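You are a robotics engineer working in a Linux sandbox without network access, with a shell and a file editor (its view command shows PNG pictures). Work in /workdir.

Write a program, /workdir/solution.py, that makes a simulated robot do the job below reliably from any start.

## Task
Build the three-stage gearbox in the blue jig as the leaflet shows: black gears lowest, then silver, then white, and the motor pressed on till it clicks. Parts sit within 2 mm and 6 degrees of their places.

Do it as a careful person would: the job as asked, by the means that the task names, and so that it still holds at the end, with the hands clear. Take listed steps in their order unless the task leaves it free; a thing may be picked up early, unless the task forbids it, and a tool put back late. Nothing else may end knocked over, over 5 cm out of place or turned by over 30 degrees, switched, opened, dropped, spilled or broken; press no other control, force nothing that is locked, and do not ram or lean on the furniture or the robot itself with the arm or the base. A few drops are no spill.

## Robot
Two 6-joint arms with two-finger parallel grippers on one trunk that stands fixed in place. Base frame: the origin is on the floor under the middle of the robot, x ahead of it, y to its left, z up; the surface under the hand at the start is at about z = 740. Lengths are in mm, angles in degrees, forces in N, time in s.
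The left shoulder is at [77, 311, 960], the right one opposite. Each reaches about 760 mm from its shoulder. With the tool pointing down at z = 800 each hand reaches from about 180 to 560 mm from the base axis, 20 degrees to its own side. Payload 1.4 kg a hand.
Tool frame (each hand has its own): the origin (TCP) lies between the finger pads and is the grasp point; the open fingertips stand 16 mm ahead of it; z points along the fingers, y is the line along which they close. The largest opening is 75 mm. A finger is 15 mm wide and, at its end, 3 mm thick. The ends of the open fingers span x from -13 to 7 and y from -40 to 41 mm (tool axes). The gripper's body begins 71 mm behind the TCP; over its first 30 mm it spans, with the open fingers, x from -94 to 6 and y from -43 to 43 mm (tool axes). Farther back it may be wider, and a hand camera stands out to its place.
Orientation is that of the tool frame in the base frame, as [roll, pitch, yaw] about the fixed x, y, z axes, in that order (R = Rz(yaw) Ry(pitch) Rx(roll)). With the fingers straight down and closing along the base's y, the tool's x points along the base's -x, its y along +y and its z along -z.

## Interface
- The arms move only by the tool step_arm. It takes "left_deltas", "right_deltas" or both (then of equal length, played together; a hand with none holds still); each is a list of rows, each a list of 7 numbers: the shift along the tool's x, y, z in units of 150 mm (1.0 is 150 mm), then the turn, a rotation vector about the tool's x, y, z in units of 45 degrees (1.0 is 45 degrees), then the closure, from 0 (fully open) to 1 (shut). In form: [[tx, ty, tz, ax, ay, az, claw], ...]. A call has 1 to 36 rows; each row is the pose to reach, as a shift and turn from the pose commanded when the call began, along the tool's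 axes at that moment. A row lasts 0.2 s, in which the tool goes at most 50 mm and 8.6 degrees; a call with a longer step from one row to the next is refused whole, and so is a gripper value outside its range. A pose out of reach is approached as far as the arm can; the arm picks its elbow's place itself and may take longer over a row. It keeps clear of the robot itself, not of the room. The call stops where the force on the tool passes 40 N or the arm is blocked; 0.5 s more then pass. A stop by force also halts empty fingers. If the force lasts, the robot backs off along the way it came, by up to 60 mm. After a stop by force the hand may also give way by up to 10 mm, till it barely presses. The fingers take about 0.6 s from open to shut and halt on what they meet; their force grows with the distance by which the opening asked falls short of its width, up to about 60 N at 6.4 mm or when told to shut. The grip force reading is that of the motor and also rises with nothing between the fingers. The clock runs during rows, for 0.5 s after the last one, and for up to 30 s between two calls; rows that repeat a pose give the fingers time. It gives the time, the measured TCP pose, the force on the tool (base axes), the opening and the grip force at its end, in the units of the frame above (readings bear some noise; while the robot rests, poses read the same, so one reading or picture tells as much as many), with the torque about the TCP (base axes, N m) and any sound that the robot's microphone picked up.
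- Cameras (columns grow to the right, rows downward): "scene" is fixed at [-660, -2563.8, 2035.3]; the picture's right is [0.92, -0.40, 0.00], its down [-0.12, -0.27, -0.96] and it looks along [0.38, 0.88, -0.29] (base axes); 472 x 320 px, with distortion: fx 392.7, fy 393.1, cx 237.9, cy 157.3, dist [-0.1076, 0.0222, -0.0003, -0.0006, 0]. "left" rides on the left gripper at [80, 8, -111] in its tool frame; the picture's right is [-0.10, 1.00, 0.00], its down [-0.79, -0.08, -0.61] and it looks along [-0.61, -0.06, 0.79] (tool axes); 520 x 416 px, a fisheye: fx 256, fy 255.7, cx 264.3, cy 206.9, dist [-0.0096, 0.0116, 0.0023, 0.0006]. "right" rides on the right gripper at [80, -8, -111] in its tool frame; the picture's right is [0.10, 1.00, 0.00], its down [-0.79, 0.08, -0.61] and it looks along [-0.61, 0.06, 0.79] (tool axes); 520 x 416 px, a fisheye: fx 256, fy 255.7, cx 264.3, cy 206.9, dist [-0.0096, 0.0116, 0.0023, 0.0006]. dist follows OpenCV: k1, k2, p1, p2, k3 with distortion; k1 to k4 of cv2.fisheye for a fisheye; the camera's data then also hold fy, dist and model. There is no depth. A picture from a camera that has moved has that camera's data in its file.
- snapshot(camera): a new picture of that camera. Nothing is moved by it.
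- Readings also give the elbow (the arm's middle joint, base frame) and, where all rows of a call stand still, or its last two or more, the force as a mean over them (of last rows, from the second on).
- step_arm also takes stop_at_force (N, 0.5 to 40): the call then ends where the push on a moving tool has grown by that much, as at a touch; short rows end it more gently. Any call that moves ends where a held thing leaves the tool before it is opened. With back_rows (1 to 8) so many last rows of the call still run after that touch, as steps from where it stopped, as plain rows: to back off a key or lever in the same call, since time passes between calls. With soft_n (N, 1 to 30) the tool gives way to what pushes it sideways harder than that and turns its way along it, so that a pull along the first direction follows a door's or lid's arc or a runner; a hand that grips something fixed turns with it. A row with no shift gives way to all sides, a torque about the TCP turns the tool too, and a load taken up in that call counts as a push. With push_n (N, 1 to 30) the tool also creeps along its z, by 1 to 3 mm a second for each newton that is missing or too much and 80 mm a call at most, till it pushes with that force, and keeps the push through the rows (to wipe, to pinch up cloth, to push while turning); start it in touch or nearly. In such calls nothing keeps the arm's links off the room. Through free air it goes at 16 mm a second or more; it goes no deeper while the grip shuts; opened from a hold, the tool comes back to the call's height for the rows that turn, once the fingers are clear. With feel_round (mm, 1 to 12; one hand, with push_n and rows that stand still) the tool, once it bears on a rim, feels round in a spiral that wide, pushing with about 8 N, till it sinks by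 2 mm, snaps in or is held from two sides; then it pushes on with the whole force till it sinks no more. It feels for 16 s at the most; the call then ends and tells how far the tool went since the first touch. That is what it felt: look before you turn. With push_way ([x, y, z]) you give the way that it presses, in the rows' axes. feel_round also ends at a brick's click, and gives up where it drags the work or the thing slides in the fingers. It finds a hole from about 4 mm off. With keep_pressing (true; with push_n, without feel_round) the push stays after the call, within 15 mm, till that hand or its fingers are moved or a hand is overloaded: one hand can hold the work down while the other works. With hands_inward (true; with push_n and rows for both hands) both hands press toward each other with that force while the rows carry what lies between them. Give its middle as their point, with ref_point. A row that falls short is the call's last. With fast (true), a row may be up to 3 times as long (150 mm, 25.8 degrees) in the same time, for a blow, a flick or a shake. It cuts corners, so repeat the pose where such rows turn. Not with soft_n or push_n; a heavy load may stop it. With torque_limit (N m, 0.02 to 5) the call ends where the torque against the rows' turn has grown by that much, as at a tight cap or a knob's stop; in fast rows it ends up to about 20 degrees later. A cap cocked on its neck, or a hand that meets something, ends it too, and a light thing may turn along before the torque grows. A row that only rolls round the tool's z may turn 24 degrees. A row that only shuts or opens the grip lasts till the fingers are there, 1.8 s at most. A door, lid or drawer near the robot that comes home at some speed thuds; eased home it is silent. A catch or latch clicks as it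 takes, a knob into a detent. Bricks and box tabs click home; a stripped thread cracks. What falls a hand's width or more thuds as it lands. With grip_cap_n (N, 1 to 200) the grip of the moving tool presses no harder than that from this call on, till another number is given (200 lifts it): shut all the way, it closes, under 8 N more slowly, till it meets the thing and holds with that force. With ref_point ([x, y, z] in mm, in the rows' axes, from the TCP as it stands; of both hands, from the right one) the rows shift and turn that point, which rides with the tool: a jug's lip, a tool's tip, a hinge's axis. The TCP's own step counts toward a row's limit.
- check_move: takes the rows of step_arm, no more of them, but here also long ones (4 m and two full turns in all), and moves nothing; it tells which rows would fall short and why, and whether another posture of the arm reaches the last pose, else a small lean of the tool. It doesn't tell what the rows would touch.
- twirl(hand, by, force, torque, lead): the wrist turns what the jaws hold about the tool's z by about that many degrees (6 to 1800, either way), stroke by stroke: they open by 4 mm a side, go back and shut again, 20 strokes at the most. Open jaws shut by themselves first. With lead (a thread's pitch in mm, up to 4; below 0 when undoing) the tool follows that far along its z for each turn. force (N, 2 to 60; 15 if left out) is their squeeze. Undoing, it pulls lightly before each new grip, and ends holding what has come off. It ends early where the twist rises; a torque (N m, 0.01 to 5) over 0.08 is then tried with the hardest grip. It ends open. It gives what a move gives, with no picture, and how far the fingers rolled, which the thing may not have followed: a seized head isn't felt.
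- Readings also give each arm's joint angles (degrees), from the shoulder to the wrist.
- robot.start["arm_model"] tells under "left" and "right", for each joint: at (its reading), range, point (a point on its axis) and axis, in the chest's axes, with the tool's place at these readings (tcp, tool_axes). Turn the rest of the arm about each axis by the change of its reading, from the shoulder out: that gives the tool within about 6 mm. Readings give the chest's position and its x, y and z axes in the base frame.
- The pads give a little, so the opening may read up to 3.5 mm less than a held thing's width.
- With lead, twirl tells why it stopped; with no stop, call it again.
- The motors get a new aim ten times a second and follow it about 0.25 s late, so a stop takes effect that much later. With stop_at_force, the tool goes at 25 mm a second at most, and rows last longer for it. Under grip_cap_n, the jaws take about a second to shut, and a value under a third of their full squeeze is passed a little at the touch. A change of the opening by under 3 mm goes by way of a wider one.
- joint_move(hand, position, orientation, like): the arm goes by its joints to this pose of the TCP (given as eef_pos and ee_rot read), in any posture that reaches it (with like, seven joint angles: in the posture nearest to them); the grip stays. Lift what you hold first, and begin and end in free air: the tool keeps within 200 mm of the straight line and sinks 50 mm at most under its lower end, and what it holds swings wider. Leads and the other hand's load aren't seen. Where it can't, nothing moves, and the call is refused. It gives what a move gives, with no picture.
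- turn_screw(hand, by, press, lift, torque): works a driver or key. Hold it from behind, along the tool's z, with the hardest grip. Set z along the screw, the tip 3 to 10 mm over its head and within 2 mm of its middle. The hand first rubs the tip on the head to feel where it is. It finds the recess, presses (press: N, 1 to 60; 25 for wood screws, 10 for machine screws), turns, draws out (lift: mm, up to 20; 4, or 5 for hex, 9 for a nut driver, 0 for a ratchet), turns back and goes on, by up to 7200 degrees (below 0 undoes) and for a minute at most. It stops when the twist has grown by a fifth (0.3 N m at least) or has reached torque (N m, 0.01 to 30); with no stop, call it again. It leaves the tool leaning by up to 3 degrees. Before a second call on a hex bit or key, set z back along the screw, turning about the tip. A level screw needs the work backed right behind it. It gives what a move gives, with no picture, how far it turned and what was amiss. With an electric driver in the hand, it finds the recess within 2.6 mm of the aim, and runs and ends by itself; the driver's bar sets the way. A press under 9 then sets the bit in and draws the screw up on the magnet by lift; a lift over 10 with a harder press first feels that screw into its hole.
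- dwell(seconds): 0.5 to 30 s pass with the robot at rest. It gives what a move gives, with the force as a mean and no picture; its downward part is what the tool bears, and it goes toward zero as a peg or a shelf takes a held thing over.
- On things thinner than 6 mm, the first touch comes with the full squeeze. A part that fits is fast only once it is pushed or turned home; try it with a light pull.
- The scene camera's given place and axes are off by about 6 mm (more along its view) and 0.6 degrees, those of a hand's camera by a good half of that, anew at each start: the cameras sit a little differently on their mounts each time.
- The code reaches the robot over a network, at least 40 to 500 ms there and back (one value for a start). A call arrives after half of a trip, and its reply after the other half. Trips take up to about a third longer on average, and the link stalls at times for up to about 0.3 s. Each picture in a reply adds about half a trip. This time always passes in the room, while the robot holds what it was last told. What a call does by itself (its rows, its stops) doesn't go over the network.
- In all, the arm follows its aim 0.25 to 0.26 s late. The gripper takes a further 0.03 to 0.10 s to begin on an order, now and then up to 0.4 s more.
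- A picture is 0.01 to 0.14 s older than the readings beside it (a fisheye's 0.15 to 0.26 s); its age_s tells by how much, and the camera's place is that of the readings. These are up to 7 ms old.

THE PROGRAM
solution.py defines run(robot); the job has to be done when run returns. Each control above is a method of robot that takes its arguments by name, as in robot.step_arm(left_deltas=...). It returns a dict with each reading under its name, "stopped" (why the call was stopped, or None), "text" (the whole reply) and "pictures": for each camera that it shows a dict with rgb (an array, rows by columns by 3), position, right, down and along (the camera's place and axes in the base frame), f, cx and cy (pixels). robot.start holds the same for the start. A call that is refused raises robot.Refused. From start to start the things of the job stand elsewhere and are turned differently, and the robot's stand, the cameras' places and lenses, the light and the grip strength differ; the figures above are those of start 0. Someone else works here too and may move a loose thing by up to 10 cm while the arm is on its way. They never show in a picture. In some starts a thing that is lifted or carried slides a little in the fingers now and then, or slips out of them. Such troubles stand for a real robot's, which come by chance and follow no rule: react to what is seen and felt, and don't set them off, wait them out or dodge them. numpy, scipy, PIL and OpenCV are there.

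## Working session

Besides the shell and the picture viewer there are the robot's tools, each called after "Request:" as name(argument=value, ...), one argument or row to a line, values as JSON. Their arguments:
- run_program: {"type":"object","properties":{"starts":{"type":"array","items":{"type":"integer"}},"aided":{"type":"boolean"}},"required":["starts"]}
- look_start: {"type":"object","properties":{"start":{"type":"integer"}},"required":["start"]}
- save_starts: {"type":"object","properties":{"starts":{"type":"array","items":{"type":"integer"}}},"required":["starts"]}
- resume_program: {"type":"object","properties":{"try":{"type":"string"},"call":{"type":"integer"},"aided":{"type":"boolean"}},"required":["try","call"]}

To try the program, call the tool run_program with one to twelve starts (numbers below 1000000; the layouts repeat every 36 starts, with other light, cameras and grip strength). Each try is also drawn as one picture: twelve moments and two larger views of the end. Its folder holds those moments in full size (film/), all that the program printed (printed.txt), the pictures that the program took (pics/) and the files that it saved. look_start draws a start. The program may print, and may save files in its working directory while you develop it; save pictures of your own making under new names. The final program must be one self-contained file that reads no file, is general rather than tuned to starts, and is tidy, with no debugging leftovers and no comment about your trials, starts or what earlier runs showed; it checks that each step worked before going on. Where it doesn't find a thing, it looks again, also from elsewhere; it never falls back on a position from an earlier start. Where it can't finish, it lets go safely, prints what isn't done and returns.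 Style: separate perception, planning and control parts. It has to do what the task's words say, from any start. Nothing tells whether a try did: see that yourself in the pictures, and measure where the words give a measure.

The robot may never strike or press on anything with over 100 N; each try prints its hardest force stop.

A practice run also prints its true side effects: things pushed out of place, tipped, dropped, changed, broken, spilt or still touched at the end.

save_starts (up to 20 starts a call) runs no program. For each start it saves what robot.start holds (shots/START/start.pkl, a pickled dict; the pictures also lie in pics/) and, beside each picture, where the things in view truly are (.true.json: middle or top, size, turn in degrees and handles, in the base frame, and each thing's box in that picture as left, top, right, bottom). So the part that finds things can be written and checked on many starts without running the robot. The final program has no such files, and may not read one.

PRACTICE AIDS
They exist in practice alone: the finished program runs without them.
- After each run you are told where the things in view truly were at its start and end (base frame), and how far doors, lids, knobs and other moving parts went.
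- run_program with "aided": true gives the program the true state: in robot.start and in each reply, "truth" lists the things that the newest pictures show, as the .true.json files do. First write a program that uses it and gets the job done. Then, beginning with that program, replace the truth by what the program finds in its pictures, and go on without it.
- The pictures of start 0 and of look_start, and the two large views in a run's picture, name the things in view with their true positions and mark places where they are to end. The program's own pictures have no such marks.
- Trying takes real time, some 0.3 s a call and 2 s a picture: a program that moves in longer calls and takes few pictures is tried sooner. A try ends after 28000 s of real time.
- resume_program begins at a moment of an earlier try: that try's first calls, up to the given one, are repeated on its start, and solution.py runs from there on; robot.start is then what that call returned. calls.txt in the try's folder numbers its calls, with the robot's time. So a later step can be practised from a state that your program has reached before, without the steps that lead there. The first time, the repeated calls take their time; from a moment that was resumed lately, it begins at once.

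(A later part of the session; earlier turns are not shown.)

```bash
cd /workdir; wc -l src/*.py dev/*.py; cat src/00_head.py src/10_solids.py src/11_things.py
```

```text
   89 src/00_head.py
  132 src/10_solids.py
   98 src/11_things.py
   73 src/12_chain.py
   63 src/20_picture.py
  105 src/21_belief.py
   90 src/22_edges.py
   92 src/40_arm.py
   11 dev/a2.py
   28 dev/a3.py
   38 dev/arm.py
   30 dev/base.py
    8 dev/build.py
   27 dev/c1.py
   14 dev/c2.py
   14 dev/c3.py
    8 dev/c4.py
   17 dev/c5.py
   32 dev/c6.py
   23 dev/c7.py
   17 dev/cam.py
   11 dev/e1.py
   30 dev/e2.py
   25 dev/e3.py
   59 dev/e4.py
   23 dev/e5.py
  114 dev/edge.py
   18 dev/g1.py
   26 dev/g2.py
    5 dev/g3.py
   22 dev/g4.py
   36 dev/g5.py
   44 dev/g6.py
    6 dev/gfit.py
   31 dev/kin.py
   48 dev/lib.py
   15 dev/plot.py
   22 dev/rec.py
   10 dev/sheet.py
    9 dev/truth.py
    6 dev/up.py
   36 dev/x1.py
 1605 total
"""Builds the three-stage planetary gearbox in its jig.

The file has five parts:
  models      the shapes of the things and the kinematics of the arms,
  perception  finds things in the hand cameras' pictures and calibrates the arms on them,
  planning    chooses grasps, views and paths that are in reach and clear of everything,
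  control     drives the soft arms against their joint friction,
  the job     takes the leaflet's steps in turn and checks each one.

Lengths are in mm and angles in degrees. A pose is a 4x4 matrix; a twist is a shift and a
rotation vector, six numbers. Joint angles are those of class Chain.
"""
import itertools
from dataclasses import dataclass, field

import cv2
import numpy as np

TABLE = 740.0
RAD = np.pi / 180


def shift(x=0.0, y=0.0, z=0.0):
    """Pose(s) that only translate."""
    offset = np.stack(np.broadcast_arrays(x, y, z), -1)
    pose = np.tile(np.eye(4), offset.shape[:-1] + (1, 1))
    pose[..., :3, 3] = offset
    return pose


def turn(axis, degrees):
    """Pose(s) that only rotate, about 'x', 'y' or 'z'."""
    angle = np.asarray(degrees, float) * RAD
    i, j = {'x': (1, 2), 'y': (2, 0), 'z': (0, 1)}[axis]
    pose = np.tile(np.eye(4), angle.shape + (1, 1))
    pose[..., i, i] = pose[..., j, j] = np.cos(angle)
    pose[..., j, i] = np.sin(angle)
    pose[..., i, j] = -np.sin(angle)
    return pose


def inverse(pose):
    return np.linalg.inv(pose)


def apply(pose, points):
    """Points moved by a pose."""
    return np.asarray(points, float) @ pose[:3, :3].T + pose[:3, 3]


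def nudged(pose, twist):
    """The pose shifted by a twist and turned by it about its own origin."""
    out = pose.copy()
    out[:3, :3] = cv2.Rodrigues(np.asarray(twist[3:], float) * RAD)[0] @ pose[:3, :3]
    out[:3, 3] += twist[:3]
    return out


def difference(pose, origin):
    """The twist that nudges origin into pose."""
    rotation = pose[:3, :3] @ origin[:3, :3].T
    skew = (rotation - rotation.T)[[2, 0, 1], [1, 2, 0]] / 2
    cosine = (np.trace(rotation) - 1) / 2
    vector = skew if cosine > 0.9999 else cv2.Rodrigues(rotation)[0].ravel()
    return np.r_[pose[:3, 3] - origin[:3, 3], vector / RAD]


def carried(lever):
    """The matrix that restates a twist about a point that lies at lever from its origin."""
    matrix = np.eye(6)
    matrix[:3, 3:] = np.cross(np.eye(3), lever).T * RAD
    return matrix


def wrap(degrees, period=360.0):
    return (degrees + period / 2) % period - period / 2


def length(vectors):
    return np.linalg.norm(vectors, axis=-1)


def heading(vector):
    return np.arctan2(vector[..., 1], vector[..., 0]) / RAD


def tilt_of(pose):
    """How far the z axis leans from the vertical."""
    return np.arccos(np.clip(pose[..., 2, 2], -1, 1)) / RAD


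# ================================================================ models

def clip_rays(planes, eye, rays):
    """Where rays from the eye enter and leave the convex body normal . point <= offset."""
    along = rays @ planes[:, :3].T
    along[abs(along) < 1e-9] = 1e-9
    at = (planes[:, 3] - planes[:, :3] @ eye) / along
    return np.where(along < 0, at, 0).max(1), np.where(along > 0, at, np.inf).min(1)


def box_planes(low, high):
    return np.c_[np.vstack([-np.eye(3), np.eye(3)]), np.r_[-np.asarray(low), high]]


@dataclass
class Tube:
    """An upright hollow cylinder. Its faint edges, named as in outline(), are not looked for."""
    material: str
    inner: float
    outer: float
    bottom: float
    top: float
    x: float = 0.0
    y: float = 0.0
    faint: tuple = ()

    def cast(self, eye, rays, shrink=0.0):
        """How far along each ray it is met; infinite for a miss."""
        origin, flat = eye[:2] - (self.x, self.y), rays[:, :2]
        a, b = (flat * flat).sum(1) + 1e-12, flat @ origin

        def crossings(radius):
            root = np.sqrt(np.maximum(b * b - a * (origin @ origin - radius ** 2), 0))
            return (-b - root) / a, (-b + root) / a

        rise = np.where(abs(rays[:, 2]) < 1e-9, 1e-9, rays[:, 2])
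        low, high = (self.bottom + shrink - eye[2]) / rise, (self.top - shrink - eye[2]) / rise
        enter, leave = crossings(self.outer - shrink)
        enter = np.maximum(np.maximum(enter, np.minimum(low, high)), 0)
        leave = np.minimum(leave, np.maximum(low, high))
        if self.inner:
            first, last = crossings(self.inner + shrink)
            enter = np.where((enter > first) & (enter < last), last, enter)
        return np.where(enter < leave, enter, np.inf)

    def distance(self, points):
        radius = np.hypot(points[..., 0] - self.x, points[..., 1] - self.y)
        side = np.maximum(radius - self.outer, self.inner - radius if self.inner else -np.inf)
        end = np.maximum(points[..., 2] - self.top, self.bottom - points[..., 2])
        return np.hypot(np.maximum(side, 0), np.maximum(end, 0)) + np.minimum(np.maximum(side, end), 0)

    def outline(self, eye, step):
        """Points on the rims and flanks, their tangents, and the points moved off the end faces."""
        for name, radius, z, beyond in (('top', self.outer, self.top, .3), ('foot', self.outer, self.bottom, -.3),
                                        ('mouth', self.inner, self.top, .3), ('floor', self.inner, self.bottom, -.3)):
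            if radius and name not in self.faint:
                angle = np.linspace(0, 2 * np.pi, max(8, int(2 * np.pi * radius / step)), endpoint=False)
                c, s = np.cos(angle), np.sin(angle)
                points = np.c_[self.x + radius * c, self.y + radius * s, np.full(len(c), z)]
                yield points, np.c_[-s, c, 0 * c], points + (0, 0, -beyond)
        away = np.hypot(eye[0] - self.x, eye[1] - self.y)
        z = np.arange(self.bottom + step / 2, self.top - step / 4, step)
        if away > self.outer and 'flank' not in self.faint:
            for side in (-1, 1):
                angle = np.arctan2(eye[1] - self.y, eye[0] - self.x) + side * np.arccos(self.outer / away)
                points = np.c_[0 * z + self.x + self.outer * np.cos(angle), 0 * z + self.y + self.outer * np.sin(angle), z]
                yield points, np.c_[0 * z, 0 * z, 0 * z + 1], points


@dataclass
class Box:
    """An upright block, with the methods of Tube."""
    material: str
    half_x: float
    half_y: float
    bottom: float
    top: float
    x: float = 0.0
    y: float = 0.0
    faint: tuple = ()

    def corners(self):
        return (np.array([self.x - self.half_x, self.y - self.half_y, self.bottom]),
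                np.array([self.x + self.half_x, self.y + self.half_y, self.top]))

    def cast(self, eye, rays, shrink=0.0):
        low, high = self.corners()
        enter, leave = clip_rays(box_planes(low + shrink, high - shrink), eye, rays)
        return np.where(enter < leave, enter, np.inf)

    def distance(self, points):
        low, high = self.corners()
        out = np.maximum(low - points, points - high)
        return length(np.maximum(out, 0)) + np.minimum(out.max(-1), 0)

    def outline(self, eye, step):
        low, high = self.corners()
        for name, z, beyond in (('top', self.top, .3), ('foot', self.bottom, -.3)):
            for axis, side in itertools.product((0, 1), (low, high)):
                if name not in self.faint:
                    along = np.arange(low[axis] + 4, high[axis] - 4, 1.5 * step)
                    points = np.tile([*side[:2], z], (len(along), 1))
                    points[:, axis] = along
                    yield points, np.tile(np.eye(3)[axis], (len(along), 1)), points + (0, 0, -beyond)


class Solid:
    """A rigid shape made of tubes and boxes, standing on z = 0."""

    def __init__(self, *pieces):
        self.pieces = pieces
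        self.height = max(p.top for p in pieces)
        self.radius = max(np.hypot(p.x, p.y) + p.outer if isinstance(p, Tube)
                          else length(abs(np.array(p.corners())[:, :2]).max(0)) for p in pieces)
        self.middle = np.array([0, 0, self.height / 2])
        self.extent = np.hypot(self.radius, self.height / 2)

    def cast(self, eye, rays, shrink=0.0):
        """How far along each ray the shape is met, and on which piece."""
        hits = np.array([p.cast(eye, rays, shrink) for p in self.pieces])
        return hits.min(0), hits.argmin(0)

    def distance(self, points):
        return np.min([p.distance(points) for p in self.pieces], 0)

    def outline(self, eye, step):
        """Points and tangents of the edges that are seen from the eye."""
        points, tangents, probes = map(np.vstack, zip(*(e for p in self.pieces for e in p.outline(eye, step))))
        seen = (self.distance(probes) > -0.1) & (self.cast(eye, points - eye, 0.12)[0] > 1)
        return points[seen], tangents[seen]


EAR, PIN_CIRCLE, PIN_LENGTH, DOWEL_LENGTH = 34.5, 16.0, 9.5, 5.5
PIN_ANGLES = (0.0, 120.0, 240.0)
ALL_FAINT = ('top', 'foot', 'mouth', 'floor', 'flank')


def ears(material, bottom, top, dowel='steel', faint=()):
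    """The two ears of a housing part, along x, with their dowels."""
    pieces = [Tube(material, 0, 6.1, bottom, top, x, faint=faint) for x in (-EAR, EAR)]
    return pieces + [Tube(dowel, 0, 2, top, top + DOWEL_LENGTH, x, faint=ALL_FAINT) for x in (-EAR, EAR) if dowel]


def pinned_disc(top):
    """The disc of the spindle or a carrier, with its three pins."""
    pins = [Tube('pin', 0, 1.8, top, top + PIN_LENGTH - 1, *turn('z', a)[:2, 0] * PIN_CIRCLE, faint=('foot',))
            for a in PIN_ANGLES]
    return [Tube('steel', 0, 21.5, top - 4, top, faint=('foot', 'flank')), *pins]


@dataclass(eq=False)
class Kind:
    """A sort of thing. Its shape repeats every period degrees about its axis (0: it is round)."""
    name: str
    shape: Solid
    period: float
    count: int = 1


def planet(colour):
    return Kind(f'{colour} planet', Solid(Tube(colour, 2.5, 8.2, 0, 9.6, faint=('floor',))), 0, 3)


def ring(colour, height, dowel):
    return Kind(f'{colour} ring', Solid(Tube(colour, 23.3, 29, 0, height), *ears(colour, 0, height, dowel)), 180)


JIG = Kind('jig', Solid(Tube('blue', 21.6, 29, 8, 47, faint=('floor',)), *ears('blue', 8, 47),
                        Box('grey', 63, 49, 0, 8, faint=('foot',))), 180)
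KIT_PLATE = Kind('kit plate', Solid(
    Box('cream', 137.5, 101.2, 0, 6, faint=('foot',)),
    Tube('cream', 5.4, 11, 6, 35.6, -87, 48.6, ('foot', 'floor', 'flank')),
    Tube('cream', 8.9, 17.3, 6, 14, 61, -50.8, ('foot', 'floor', 'flank')),
    Tube('cream', 16, 20, 6, 11, -61, -51.5, ALL_FAINT),
    *[Tube('cream', 8, 12, 6, 9, x, 48, ALL_FAINT) for x in (0, 87)],
    *[Tube('steel', 0, 5, 6, 7.5, x, y, ALL_FAINT) for x in (-131.5, 131.5) for y in (-95.3, 95.3)]), 360)
TRAY = Kind('tray', Solid(Box('blue', 100, 80, 0, 4, faint=ALL_FAINT),
                          *[Box('blue', 1.5, 80, 4, 12, x, 0, ('foot',)) for x in (-98.5, 98.5)],
                          *[Box('blue', 100, 1.5, 4, 12, 0, y, ('foot',)) for y in (-78.5, 78.5)]), 180)
LEAFLET = Kind('leaflet', Solid(*[Box('paper', 6, 210, 15 * k, 15 * k + 22, 11 * k - 91, 0, ALL_FAINT) for k in range(17)]), 360)

COVER = Kind('cover', Solid(Tube('silver', 13, 29, 27, 33, faint=('foot', 'floor', 'flank')),
                            Tube('silver', 13, 18, 22, 27, faint=ALL_FAINT),
                            Tube('silver', 6, 14.8, 0, 25, faint=('top', 'mouth', 'floor')),
                            *ears('silver', 27, 33, faint=('foot', 'flank'))), 180)
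BEARING = Kind('bearing', Solid(Tube('steel', 11, 13, 0, 8, faint=('mouth', 'floor')),
                                Tube('red', 7.3, 11, 0, 8, faint=('foot', 'floor', 'flank')),
                                Tube('steel', 5, 7.3, 0, 8, faint=ALL_FAINT)), 0)
SPINDLE = Kind('spindle', Solid(*pinned_disc(50.5), Tube('shaft', 0, 5, 0, 46.5, faint=('top', 'foot'))), 120)
CARRIER = Kind('carrier', Solid(*pinned_disc(14.2), Tube('shaft', 0, 7.8, 0, 10.2, faint=ALL_FAINT)), 120, 2)
MOTOR = Kind('motor', Solid(Tube('black', 0, 29, 9.5, 14.5, faint=('foot', 'flank')),
                            Tube('olive', 0, 18.2, 14.5, 62, faint=('top', 'foot')),
                            Tube('black', 0, 18.3, 62, 72, faint=('foot',)),
                            Tube('steel', 0, 6.1, 72, 75, faint=('foot', 'flank')),
                            Tube('shaft', 0, 7.8, 0, 9.5, faint=ALL_FAINT),
                            *ears('black', 9.5, 14.5, None, ('foot', 'flank'))), 180)
PLANETS = [planet(colour) for colour in ('black', 'silver', 'white')]
RINGS = [ring('black', 17.3, 'steel'), ring('silver', 14.4, 'steel'), ring('white', 15.4, 'white')]
PARTS = [COVER, BEARING, SPINDLE, CARRIER, MOTOR, *PLANETS, *RINGS]


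@dataclass(eq=False)
class Thing:
    """Something on the bench or in a hand, and where it is."""
    kind: Kind
    pose: np.ndarray

    def correct(self, twist):
        self.pose = nudged(self.pose, twist)

    def middle(self):
        return apply(self.pose, self.kind.shape.middle)


class Gripper:
    """The shape of a hand in its tool frame."""
    TIP = 16.0
    WIDEST = 75.0

    @classmethod
    def hides(cls, eye, rays, opening, margin=1.5):
        """How far along each ray from the hand's own camera the hand is met; infinite for a miss."""
        bodies = [box_planes((-97, -85, -200), (7, 85, -68))]
        for side in (-1, 1):
            bodies.append(np.array([[1, 0, 0, 7], [0, 0, 1, cls.TIP], [-.64, 0, .77, 14.2], [0, 0, -1, 70],
                                    [0, -side, 0, -opening / 2], [0, .93 * side, .37, .93 * (opening / 2 + 2) + 5.9]]))
        hits = [clip_rays(planes + (0, 0, 0, margin), eye, rays) for planes in bodies]
        return np.min([np.where(enter < leave, enter, np.inf) for enter, leave in hits], 0)
```

```bash
cd /workdir; cat src/12_chain.py src/20_picture.py src/21_belief.py src/22_edges.py src/40_arm.py
```

```text
class Chain:
    """One arm's kinematics, from the robot's own description of it.

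    The six angles are the swing, the upper arm's lean from the vertical, the bend of the elbow,
    the wrist's pitch and yaw, and the tool's roll; they mean the same for both arms.
    """
    JOINTS = [0, 1, 3, 4, 5, 6]
    AXES = 'zyyyxz'

    def __init__(self, model, chest):
        points = np.array(model['point'])[self.JOINTS] + chest
        axes = np.array(model['axis'])[self.JOINTS]
        tool = shift(*(model['tcp'] + chest))
        tool[:3, :3] = np.array(model['tool_axes']).T
        wrist = points[5] + tool[:3, 2] * ((points[4] - points[5]) @ tool[:3, 2])
        self.base = np.r_[points[0, :2], points[1, 2]]
        self.shoulder = length(points[1] - self.base)
        self.upper, self.fore = length(points[2:4] - points[1:3])
        self.link = length(np.cross(wrist - points[3], axes[3]))
        self.offset = tool[:3, :3].T @ (tool[:3, 3] - wrist)
        self.links = [shift(*self.base), shift(x=self.shoulder), shift(z=self.upper),
                      shift(z=self.fore), shift(z=self.link), np.eye(4)]
        angles = self.solve(tool)
        self.sign = np.sign((self.axes(angles)[0] * axes).sum(1))
        self.zero = np.array(model['at'])[self.JOINTS] - self.sign * angles
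        ends = self.sign * (np.array(model['range'])[self.JOINTS].T - self.zero)
        self.low, self.high = ends.min(0), ends.max(0)

    def angles(self, reading):
        return self.sign * (np.array(reading)[self.JOINTS] - self.zero)

    def frames(self, q):
        """The poses of the six links and of the tool, for one or many sets of angles."""
        out = [np.eye(4)]
        for j, (link, axis) in enumerate(zip(self.links, self.AXES)):
            out.append(out[-1] @ link @ turn(axis, np.asarray(q)[..., j]))
        return out[1:] + [out[-1] @ shift(*self.offset)]

    def tool(self, q):
        return self.frames(q)[-1]

    def axes(self, q):
        """The direction of each joint's axis, and a point on it."""
        frames = self.frames(q)[:6]
        return (np.array([f[:3, 'xyz'.index(a)] for f, a in zip(frames, self.AXES)]),
                np.array([f[:3, 3] for f in frames]))

    def jacobian(self, q, point):
        """The twist about a point for one degree of each joint."""
        axes, origins = self.axes(q)
        return np.vstack([np.cross(axes, point - origins).T * RAD, axes.T])

    def solve(self, tool):
        """The angles for tool pose(s), elbow up. Out of reach the elbow's bend is negative."""
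        wrist = tool[..., :3, 3] - tool[..., :3, :3] @ self.offset - self.base
        swing = heading(wrist)
        local = turn('z', -swing)[..., :3, :3] @ tool[..., :3, :3]
        pitch = np.arctan2(local[..., 0, 2], local[..., 2, 2]) % (2 * np.pi)
        out = length(wrist[..., :2]) - self.shoulder - self.link * np.sin(pitch)
        up = wrist[..., 2] - self.link * np.cos(pitch)
        cosine = (out ** 2 + up ** 2 - self.upper ** 2 - self.fore ** 2) / (2 * self.upper * self.fore)
        bend = np.arccos(np.clip(cosine, -1, 1))
        lean = np.arctan2(out, up) - np.arctan2(self.fore * np.sin(bend), self.upper + self.fore * np.cos(bend))
        yaw = -np.arcsin(np.clip(local[..., 1, 2], -1, 1))
        roll = np.arctan2(local[..., 1, 0], local[..., 1, 1])
        bend_or_lack = bend - np.sqrt(2 * np.maximum(cosine - 1, 0))
        return np.stack([swing * RAD, lean, bend_or_lack, pitch - lean - bend, yaw, roll], -1) / RAD

    def margin(self, q):
        """How far the angles are from the nearest limit, a straight elbow counted as one."""
        return np.minimum(np.minimum(q - self.low, self.high - q).min(-1), q[..., 2] - 4)


# ================================================================ perception

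class Picture:
    """A picture of a hand camera, with the state of its arm."""

    def __init__(self, data, sensor, play, opening):
        self.rgb = data['rgb'].astype(np.float32)
        self.focal = np.array([data['f'], data['fy']])
        self.centre = np.array([data['cx'], data['cy']])
        self.lens = np.r_[np.array(data['dist'])[3::-1], 1]
        self.sensor, self.play, self.opening = sensor, play.copy(), opening
        self.q = sensor.chain.solve(self.stated_pose(data) @ inverse(sensor.mount))
        red, green, blue = cv2.split(self.rgb)
        self.contrast = np.dstack([green - (red + blue) / 2, 0.6 * (blue - red), 0.117 * (red + green + blue)])
        self.place()

    @staticmethod
    def stated_pose(data):
        pose = shift(*data['position'])
        u, _, v = np.linalg.svd(np.array([data['right'], data['down'], data['along']]).T)
        pose[:3, :3] = u @ v
        return pose

    def place(self):
        """Takes the camera's pose from the arm's present calibration."""
        self.tool = self.sensor.tool(self.q, self.play)
        self.pose = self.tool @ self.sensor.true_mount()
        self.eye = self.pose[:3, 3]

    def project(self, points):
        local = (points - self.eye) @ self.pose[:3, :3]
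        radius = length(local[..., :2]) + 1e-9
        angle = np.arctan2(radius, local[..., 2])
        return self.centre + self.focal * local[..., :2] * (angle * np.polyval(self.lens, angle ** 2) / radius)[..., None]

    def rays(self, pixels):
        flat = (pixels - self.centre) / self.focal
        angle = radius = length(flat) + 1e-9
        for _ in range(4):
            angle = radius / np.polyval(self.lens, angle ** 2)
        return np.concatenate([flat * (np.sin(angle) / radius)[..., None], np.cos(angle)[..., None]], -1) @ self.pose[:3, :3].T

    def at_height(self, pixels, z):
        """The points at a height that the pixels show."""
        rays = self.rays(pixels)
        return self.eye + rays * ((z - self.eye[2]) / np.minimum(rays[..., 2], -1e-3))[..., None]

    def shows(self, points, margin=1.5):
        """Whether points lie in the picture and are not hidden by the hand."""
        pixels = self.project(points)
        inside = ((pixels > 3) & (pixels < np.array(self.rgb.shape[1::-1]) - 4)).all(1) & (length(pixels - self.centre) < 270)
        to_tool = inverse(self.tool)
        eye = apply(to_tool, self.eye)
        return inside & (Gripper.hides(eye, apply(to_tool, points) - eye, self.opening, margin) > 1)

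    def cast(self, thing, rays, shrink=0.0):
        """How far along each ray a thing is met, and on which of its pieces."""
        return thing.kind.shape.cast(apply(inverse(thing.pose), self.eye), rays @ thing.pose[:3, :3], shrink)

    def pixel_size(self, point):
        return length(point - self.eye) / self.focal[0]


class Belief:
    """A Kalman filter over the errors of the arms' calibrations and of the things' poses.

    Each member owns a block of the state and takes up its corrections through correct().
    """

    def __init__(self):
        self.blocks = {}
        self.covariance = np.zeros((0, 0))

    def reset(self, member, covariance):
        """Starts a member's block anew, unrelated to all others."""
        if member not in self.blocks:
            self.blocks[member] = len(self.covariance) + np.arange(len(covariance))
            self.covariance = np.pad(self.covariance, (0, len(covariance)))
        block = self.blocks[member]
        self.covariance[block] = self.covariance[:, block] = 0
        self.covariance[np.ix_(block, block)] = covariance

    def fade(self, member, part, keep, variance):
        """Lets a part of a block decay toward its resting variance."""
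        block = self.blocks[member][part]
        self.covariance[block] *= keep[:, None]
        self.covariance[:, block] *= keep
        self.covariance[block, block] += (1 - keep ** 2) * variance

    def rows(self, *terms):
        """A measurement's Jacobian, from (member, Jacobian on its block) pairs."""
        rows = np.zeros((len(terms[0][1]), len(self.covariance)))
        for member, jacobian in terms:
            rows[:, self.blocks[member]] += jacobian
        return rows

    def spread(self, rows):
        return rows @ self.covariance @ rows.T

    def update(self, rows, residual, noise):
        shared = self.covariance @ rows.T
        gain = np.linalg.solve(rows @ shared + noise, shared.T).T
        self.covariance -= gain @ shared.T
        self.covariance = (self.covariance + self.covariance.T) / 2
        correction = gain @ residual
        for member, block in self.blocks.items():
            member.correct(correction[block])


class Sensor:
    """Where an arm's tool and camera truly are, given the angles that its motors read.

    A joint's true angle differs by an offset, a gain, its sag under the hand's weight, the play
    of its gears and a small drift that changes as the arm moves. The arm's foot and the
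    camera's mount are a little out of place too.
    """
    FOOT, MOUNT, JOINTS, DRIFT = slice(0, 6), slice(6, 12), slice(12, 42), slice(36, 42)
    SPREAD = np.r_[[1.5] * 3, .6, .6, .01, [2.2] * 3, [.25] * 3, 1.3, .9, .9, 2.2, 1.8, 2.2, [.12] * 6,
                   .01, .1, .1, .3, .3, .3, [.05] * 6, .08, .06, .06, .09, .09, .12]
    USUAL = np.r_[np.zeros(24), 0, 0, 0, .35, .65, 0, -.13, -.08, -.03, -.04, -.06, -.13, np.zeros(6)]
    MID_POSTURE = np.array([0, 30, 70, 60, 0, 0])
    HAND_WEIGHT_AT = (-44, 0, -130)

    def __init__(self, chain, tool, picture, belief):
        self.chain, self.belief = chain, belief
        self.mount = inverse(tool) @ Picture.stated_pose(picture)
        self.values = self.USUAL.copy()
        self.last = chain.solve(tool)
        belief.reset(self, np.diag(self.SPREAD ** 2))

    def correct(self, change):
        self.values += change

    def moved_to(self, q):
        keep = np.exp(-abs(q - self.last) / 12 - length(q - self.last) / 60 - 0.02)
        self.belief.fade(self, self.DRIFT, keep, self.SPREAD[self.DRIFT] ** 2)
        self.values[self.DRIFT] *= keep
        self.last = q

    def terms(self, q, play):
        """The change of each true angle with each of the joints' error values."""
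        lever = -self.chain.jacobian(q, apply(self.chain.tool(q), self.HAND_WEIGHT_AT))[2] / RAD / 100
        return np.hstack([np.diag(t) for t in (np.ones(6), (q - self.MID_POSTURE) / 50, lever, play, np.ones(6))])

    def foot(self):
        return nudged(shift(*self.chain.base), self.values[self.FOOT]) @ shift(*-self.chain.base)

    def true_mount(self):
        return nudged(self.mount, self.values[self.MOUNT])

    def tool(self, q, play):
        return self.foot() @ self.chain.tool(q + self.terms(q, play) @ self.values[self.JOINTS])

    def solve(self, tool, play=np.zeros(6)):
        """The motor angles that bring the tool truly to a pose."""
        q = true = self.chain.solve(inverse(self.foot()) @ tool)
        for _ in range(2):
            q = true - self.terms(q, play) @ self.values[self.JOINTS]
        return q

    def camera_jacobian(self, picture, point):
        """The camera's twist about a point with each error value."""
        terms = self.terms(picture.q, picture.play)
        joints = self.chain.jacobian(picture.q + terms @ self.values[self.JOINTS], point)
        mount = carried(point - picture.eye) @ np.kron(np.eye(2), picture.tool[:3, :3])
        return np.hstack([carried(point - self.chain.base), mount, joints @ terms])


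def visible_edges(picture, thing, others):
    """Points on a thing's edges that the picture shows: their pixels, their normals there, and
    how far each moves along its normal with a twist of the thing."""
    shape = thing.kind.shape
    step = max(1.8 * picture.pixel_size(thing.pose[:3, 3]), shape.radius / 40)
    points, tangents = shape.outline(apply(inverse(thing.pose), picture.eye), step)
    points, tangents = apply(thing.pose, points), tangents @ thing.pose[:3, :3].T
    seen = picture.shows(points)
    for other in others:
        seen &= picture.cast(other, points - picture.eye, 0.3)[0] > 1
    points, tangents = points[seen], tangents[seen]
    pixels = picture.project(points)
    slopes = picture.project(points[:, None] + 0.1 * np.eye(3)) - pixels[:, None]
    along = np.einsum('ni,nij->nj', tangents, slopes)
    normals = along[:, ::-1] * (1, -1) / (length(along)[:, None] + 1e-9)
    motion = np.einsum('nij,nj->ni', slopes, normals) * 10
    return pixels, normals, np.c_[motion, np.cross(points - thing.pose[:3, 3], motion) * RAD]


def nearest_edges(picture, pixels, normals, spread):
    """The offset along each normal of the best edge within about spread pixels, and its strength."""
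    offsets = np.arange(-2.5 * spread - 2, 2.5 * spread + 2.01, 0.5)
    line = pixels[:, None] + offsets[:, None] * normals[:, None]
    beside = normals[:, None, ::-1] * (1, -1)
    profile = sum(cv2.remap(picture.contrast, (line + k * beside).astype(np.float32), None, cv2.INTER_CUBIC,
                            borderMode=cv2.BORDER_REPLICATE) for k in (-1, 0, 1))
    slope = length(profile[:, 4:] - profile[:, :-4]) / 6
    before, middle, after = slope[:, :-2], slope[:, 1:-1], slope[:, 2:]
    score = middle * ((middle >= before) & (middle > after)) * np.exp(-0.5 * (offsets[3:-3] / spread) ** 2)
    best = np.arange(len(pixels)), score.argmax(1)
    fraction = (before[best] - after[best]) / (2 * (before[best] - 2 * middle[best] + after[best]) - 1e-9)
    return offsets[3:-3][best[1]] + 0.5 * np.clip(fraction, -1, 1), middle[best] * (score[best] > 0)


def coarse_twist(picture, thing, others, prior):
    """The likely twist that shifts the thing's outline onto the picture's strongest edges."""
    middle = apply(thing.pose, thing.kind.shape.middle)
    slopes = (picture.project(middle + np.eye(3)) - picture.project(middle)).T @ carried(middle - thing.pose[:3, 3])[:3]
    spread = slopes @ prior @ slopes.T + np.eye(2)
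    reach = int(min(3 * np.sqrt(spread.diagonal().max()), 40))
    pixels, normals, _ = visible_edges(picture, thing, others)
    if reach < 5 or len(pixels) < 8:
        return np.zeros(6)
    every = len(pixels) // 150 + 1
    pixels, normals = pixels[::every], normals[::every].astype(np.float32)
    shifts = np.mgrid[-reach:reach + 1, -reach:reach + 1].reshape(2, -1).T
    where = (pixels + shifts[:, None]).astype(np.float32)
    smooth = cv2.GaussianBlur(picture.contrast, (0, 0), 0.8)
    slope = sum(cv2.remap(cv2.Sobel(smooth, -1, 1 - k, k), where, None, cv2.INTER_NEAREST) * normals[:, k, None] for k in (0, 1))
    score = np.sqrt(np.minimum(length(slope), 100)).mean(1) * (1 - 0.012 * (shifts @ inverse(spread) * shifts).sum(1))
    return prior @ slopes.T @ inverse(spread) @ shifts[score.argmax()]


@dataclass
class Fit:
    """What a picture tells of a thing's twist, relative to the camera, from its expected pose."""
    pose: np.ndarray
    measured: np.ndarray = None
    noise: np.ndarray = None
    support: float = 0.0
    count: int = 0
    surprise: float = np.inf


def fit_edges(picture, thing, prior, others=()):
    """Fits a thing's outline to a picture; prior is the covariance of its twist."""
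    twist = coarse_twist(picture, thing, others, prior)
    prior_weight = inverse(prior)
    for spread in (3, 2, 1.5, 1.2, 1, 1):
        pixels, normals, jacobian = visible_edges(picture, Thing(thing.kind, nudged(thing.pose, twist)), others)
        if len(pixels) < 12:
            return Fit(thing.pose)
        spread = min(spread, 1 + 2 * np.sqrt((jacobian @ prior * jacobian).sum(1).mean()))
        offsets, strength = nearest_edges(picture, pixels, normals, spread)
        wanted = offsets + jacobian @ twist
        for _ in range(3):
            miss = wanted - jacobian @ twist
            weight = np.minimum(strength / 6, 1) / (1 + (miss / (0.45 * spread)) ** 2) / 0.6 ** 2
            information, pull = jacobian.T * weight @ jacobian, jacobian.T * weight @ wanted
            twist = np.linalg.solve(information + prior_weight, pull)
    pose = nudged(thing.pose, twist)
    ray = apply(pose, thing.kind.shape.middle) - picture.eye
    bias = np.diag([.12 ** 2] * 3 + [(8 / thing.kind.shape.radius) ** 2] * 3)
    bias[:3, :3] += np.outer(ray, ray) * (0.15 / thing.kind.shape.radius) ** 2
    noise = inverse(information + 1e-5 * np.eye(6))
    measured = noise @ (pull + 1e-5 * twist)
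    return Fit(pose, measured, noise + bias, np.mean((abs(miss) < 0.8) * np.minimum(strength / 3, 1)), len(pixels),
               measured @ np.linalg.solve(prior + noise + bias, measured))


# ================================================================ control

class Arm:
    """Drives one arm. Its joints stop short of their command by their friction, so each
    command leads by the lag that the joint has shown in that direction."""
    ROW_SHIFT, ROW_TURN, MOST_ROWS = 46.0, 8.0, 36
    FRICTION = np.array([.37, 1.25, .8, .65, .55, .5])
    SCATTER = np.array([.16, .2, .35, .09, .09, .15])

    def __init__(self, robot, name, belief):
        self.robot, self.name = robot, name
        self.side = 1 if name == 'left' else -1
        self.chain = Chain(robot.start['arm_model'][name], np.round(robot.start['chest position']))
        self.command = self.q = self.chain.angles(robot.start['arm_model'][name]['at'])
        self.sensor = Sensor(self.chain, self.chain.tool(self.q), robot.start['pictures'][name], belief)
        self.lag = np.array([-self.FRICTION, self.FRICTION])
        self.play = np.zeros(6)
        self.asked_opening = Gripper.WIDEST
        self.read(robot.start)

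    def read(self, reply):
        """Takes the angles from a reply, sharpened by the finer reading of the tool's pose."""
        self.reply = reply
        self.opening = reply[self.name + '_gripper_width']
        q = self.chain.angles(reply[self.name + '_joint angles'])
        roll, pitch, yaw = reply[self.name + '_ee_rot']
        tool = shift(*reply[self.name + '_eef_pos']) @ turn('z', yaw) @ turn('y', pitch) @ turn('x', roll)
        weights = np.array([.4] * 3 + [.7] * 3)
        jacobian = self.chain.jacobian(q, tool[:3, 3]) * weights[:, None]
        error = difference(tool, self.chain.tool(q)) * weights
        q = q + np.linalg.solve(jacobian.T @ jacobian + np.eye(6), jacobian.T @ error)
        pulled = np.clip(1.5 * (self.command - q - self.lag.mean(0)) / self.FRICTION, -1, 1)
        self.play = np.where(abs(q - self.q) > 0.15, pulled, self.play)
        self.q = q

    def tool(self):
        """Where the tool truly is."""
        return self.sensor.tool(self.q, self.play)

    def picture(self):
        data = self.robot.snapshot(camera=self.name)['pictures'][self.name]
        self.sensor.moved_to(self.q)
        return Picture(data, self.sensor, self.play, self.opening)

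    def rows_needed(self, start, end):
        poses = self.chain.tool(np.linspace(start, end, 5))
        steps = np.array([difference(b, a) for a, b in zip(poses, poses[1:])])
        return 4 * max(length(steps[:, :3]).max() / self.ROW_SHIFT, length(steps[:, 3:]).max() / self.ROW_TURN)

    def send(self, commands, **options):
        """Plays joint commands, one a row, with more rows between those that lie far apart."""
        rows = [self.command]
        for command in commands:
            count = max(1, int(np.ceil(self.rows_needed(rows[-1], command))))
            rows += list(np.linspace(rows[-1], command, count + 1)[1:])
        closure = float(np.clip(1 - self.asked_opening / Gripper.WIDEST, 0, 1))
        for first in range(1, len(rows), self.MOST_ROWS):
            part = np.array(rows[first:first + self.MOST_ROWS])
            poses = inverse(self.chain.tool(self.command)) @ self.chain.tool(part)
            deltas = [[*map(float, difference(p, np.eye(4)) / np.repeat([150, 45], 3)), closure] for p in poses]
            reply = self.robot.step_arm(**{self.name + '_deltas': deltas}, **options)
            self.command = part[-1]
            self.read(reply)

    def follow(self, path, rest=1):
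        """Goes through a list of joint angles, one a row, with the friction made up for."""
        commands, previous = [], self.q
        lead, travel = self.command - self.q, np.zeros(6)
        for q in path:
            step = q - previous
            travel = np.where(step * travel < 0, 0, travel) + step
            new_lead = np.where(abs(travel) > 0.1, np.where(travel > 0, self.lag[1], self.lag[0]), lead)
            if not commands:
                commands.append(self.q + new_lead)
            commands.append(q + new_lead)
            lead, previous = new_lead, q
        self.send(commands + commands[-1:] * rest)
        shown = self.command - self.q
        for direction, moved in enumerate((travel < -1.5, travel > 1.5)):
            self.lag[direction] += 0.25 * moved * np.clip(shown - self.lag[direction], -0.5, 0.5)

    def move(self, *waypoints, speed=0.9, rest=1):
        """Goes through joint waypoints, gently at the start and at the end."""
        points = np.array([self.q, *waypoints])
        marks = np.cumsum([0] + [self.rows_needed(a, b) + 1e-6 for a, b in zip(points, points[1:])])
        ramp = 3
        count = max(2, int(np.ceil(marks[-1] / speed + ramp - 1)))
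        pace = np.minimum(np.minimum(np.arange(count) + 1, (count - np.arange(count) - .5)), ramp)
        progress = np.cumsum(pace) / pace.sum() * marks[-1]
        self.follow(np.array([np.interp(progress, marks, joint) for joint in points.T]).T, rest)
```

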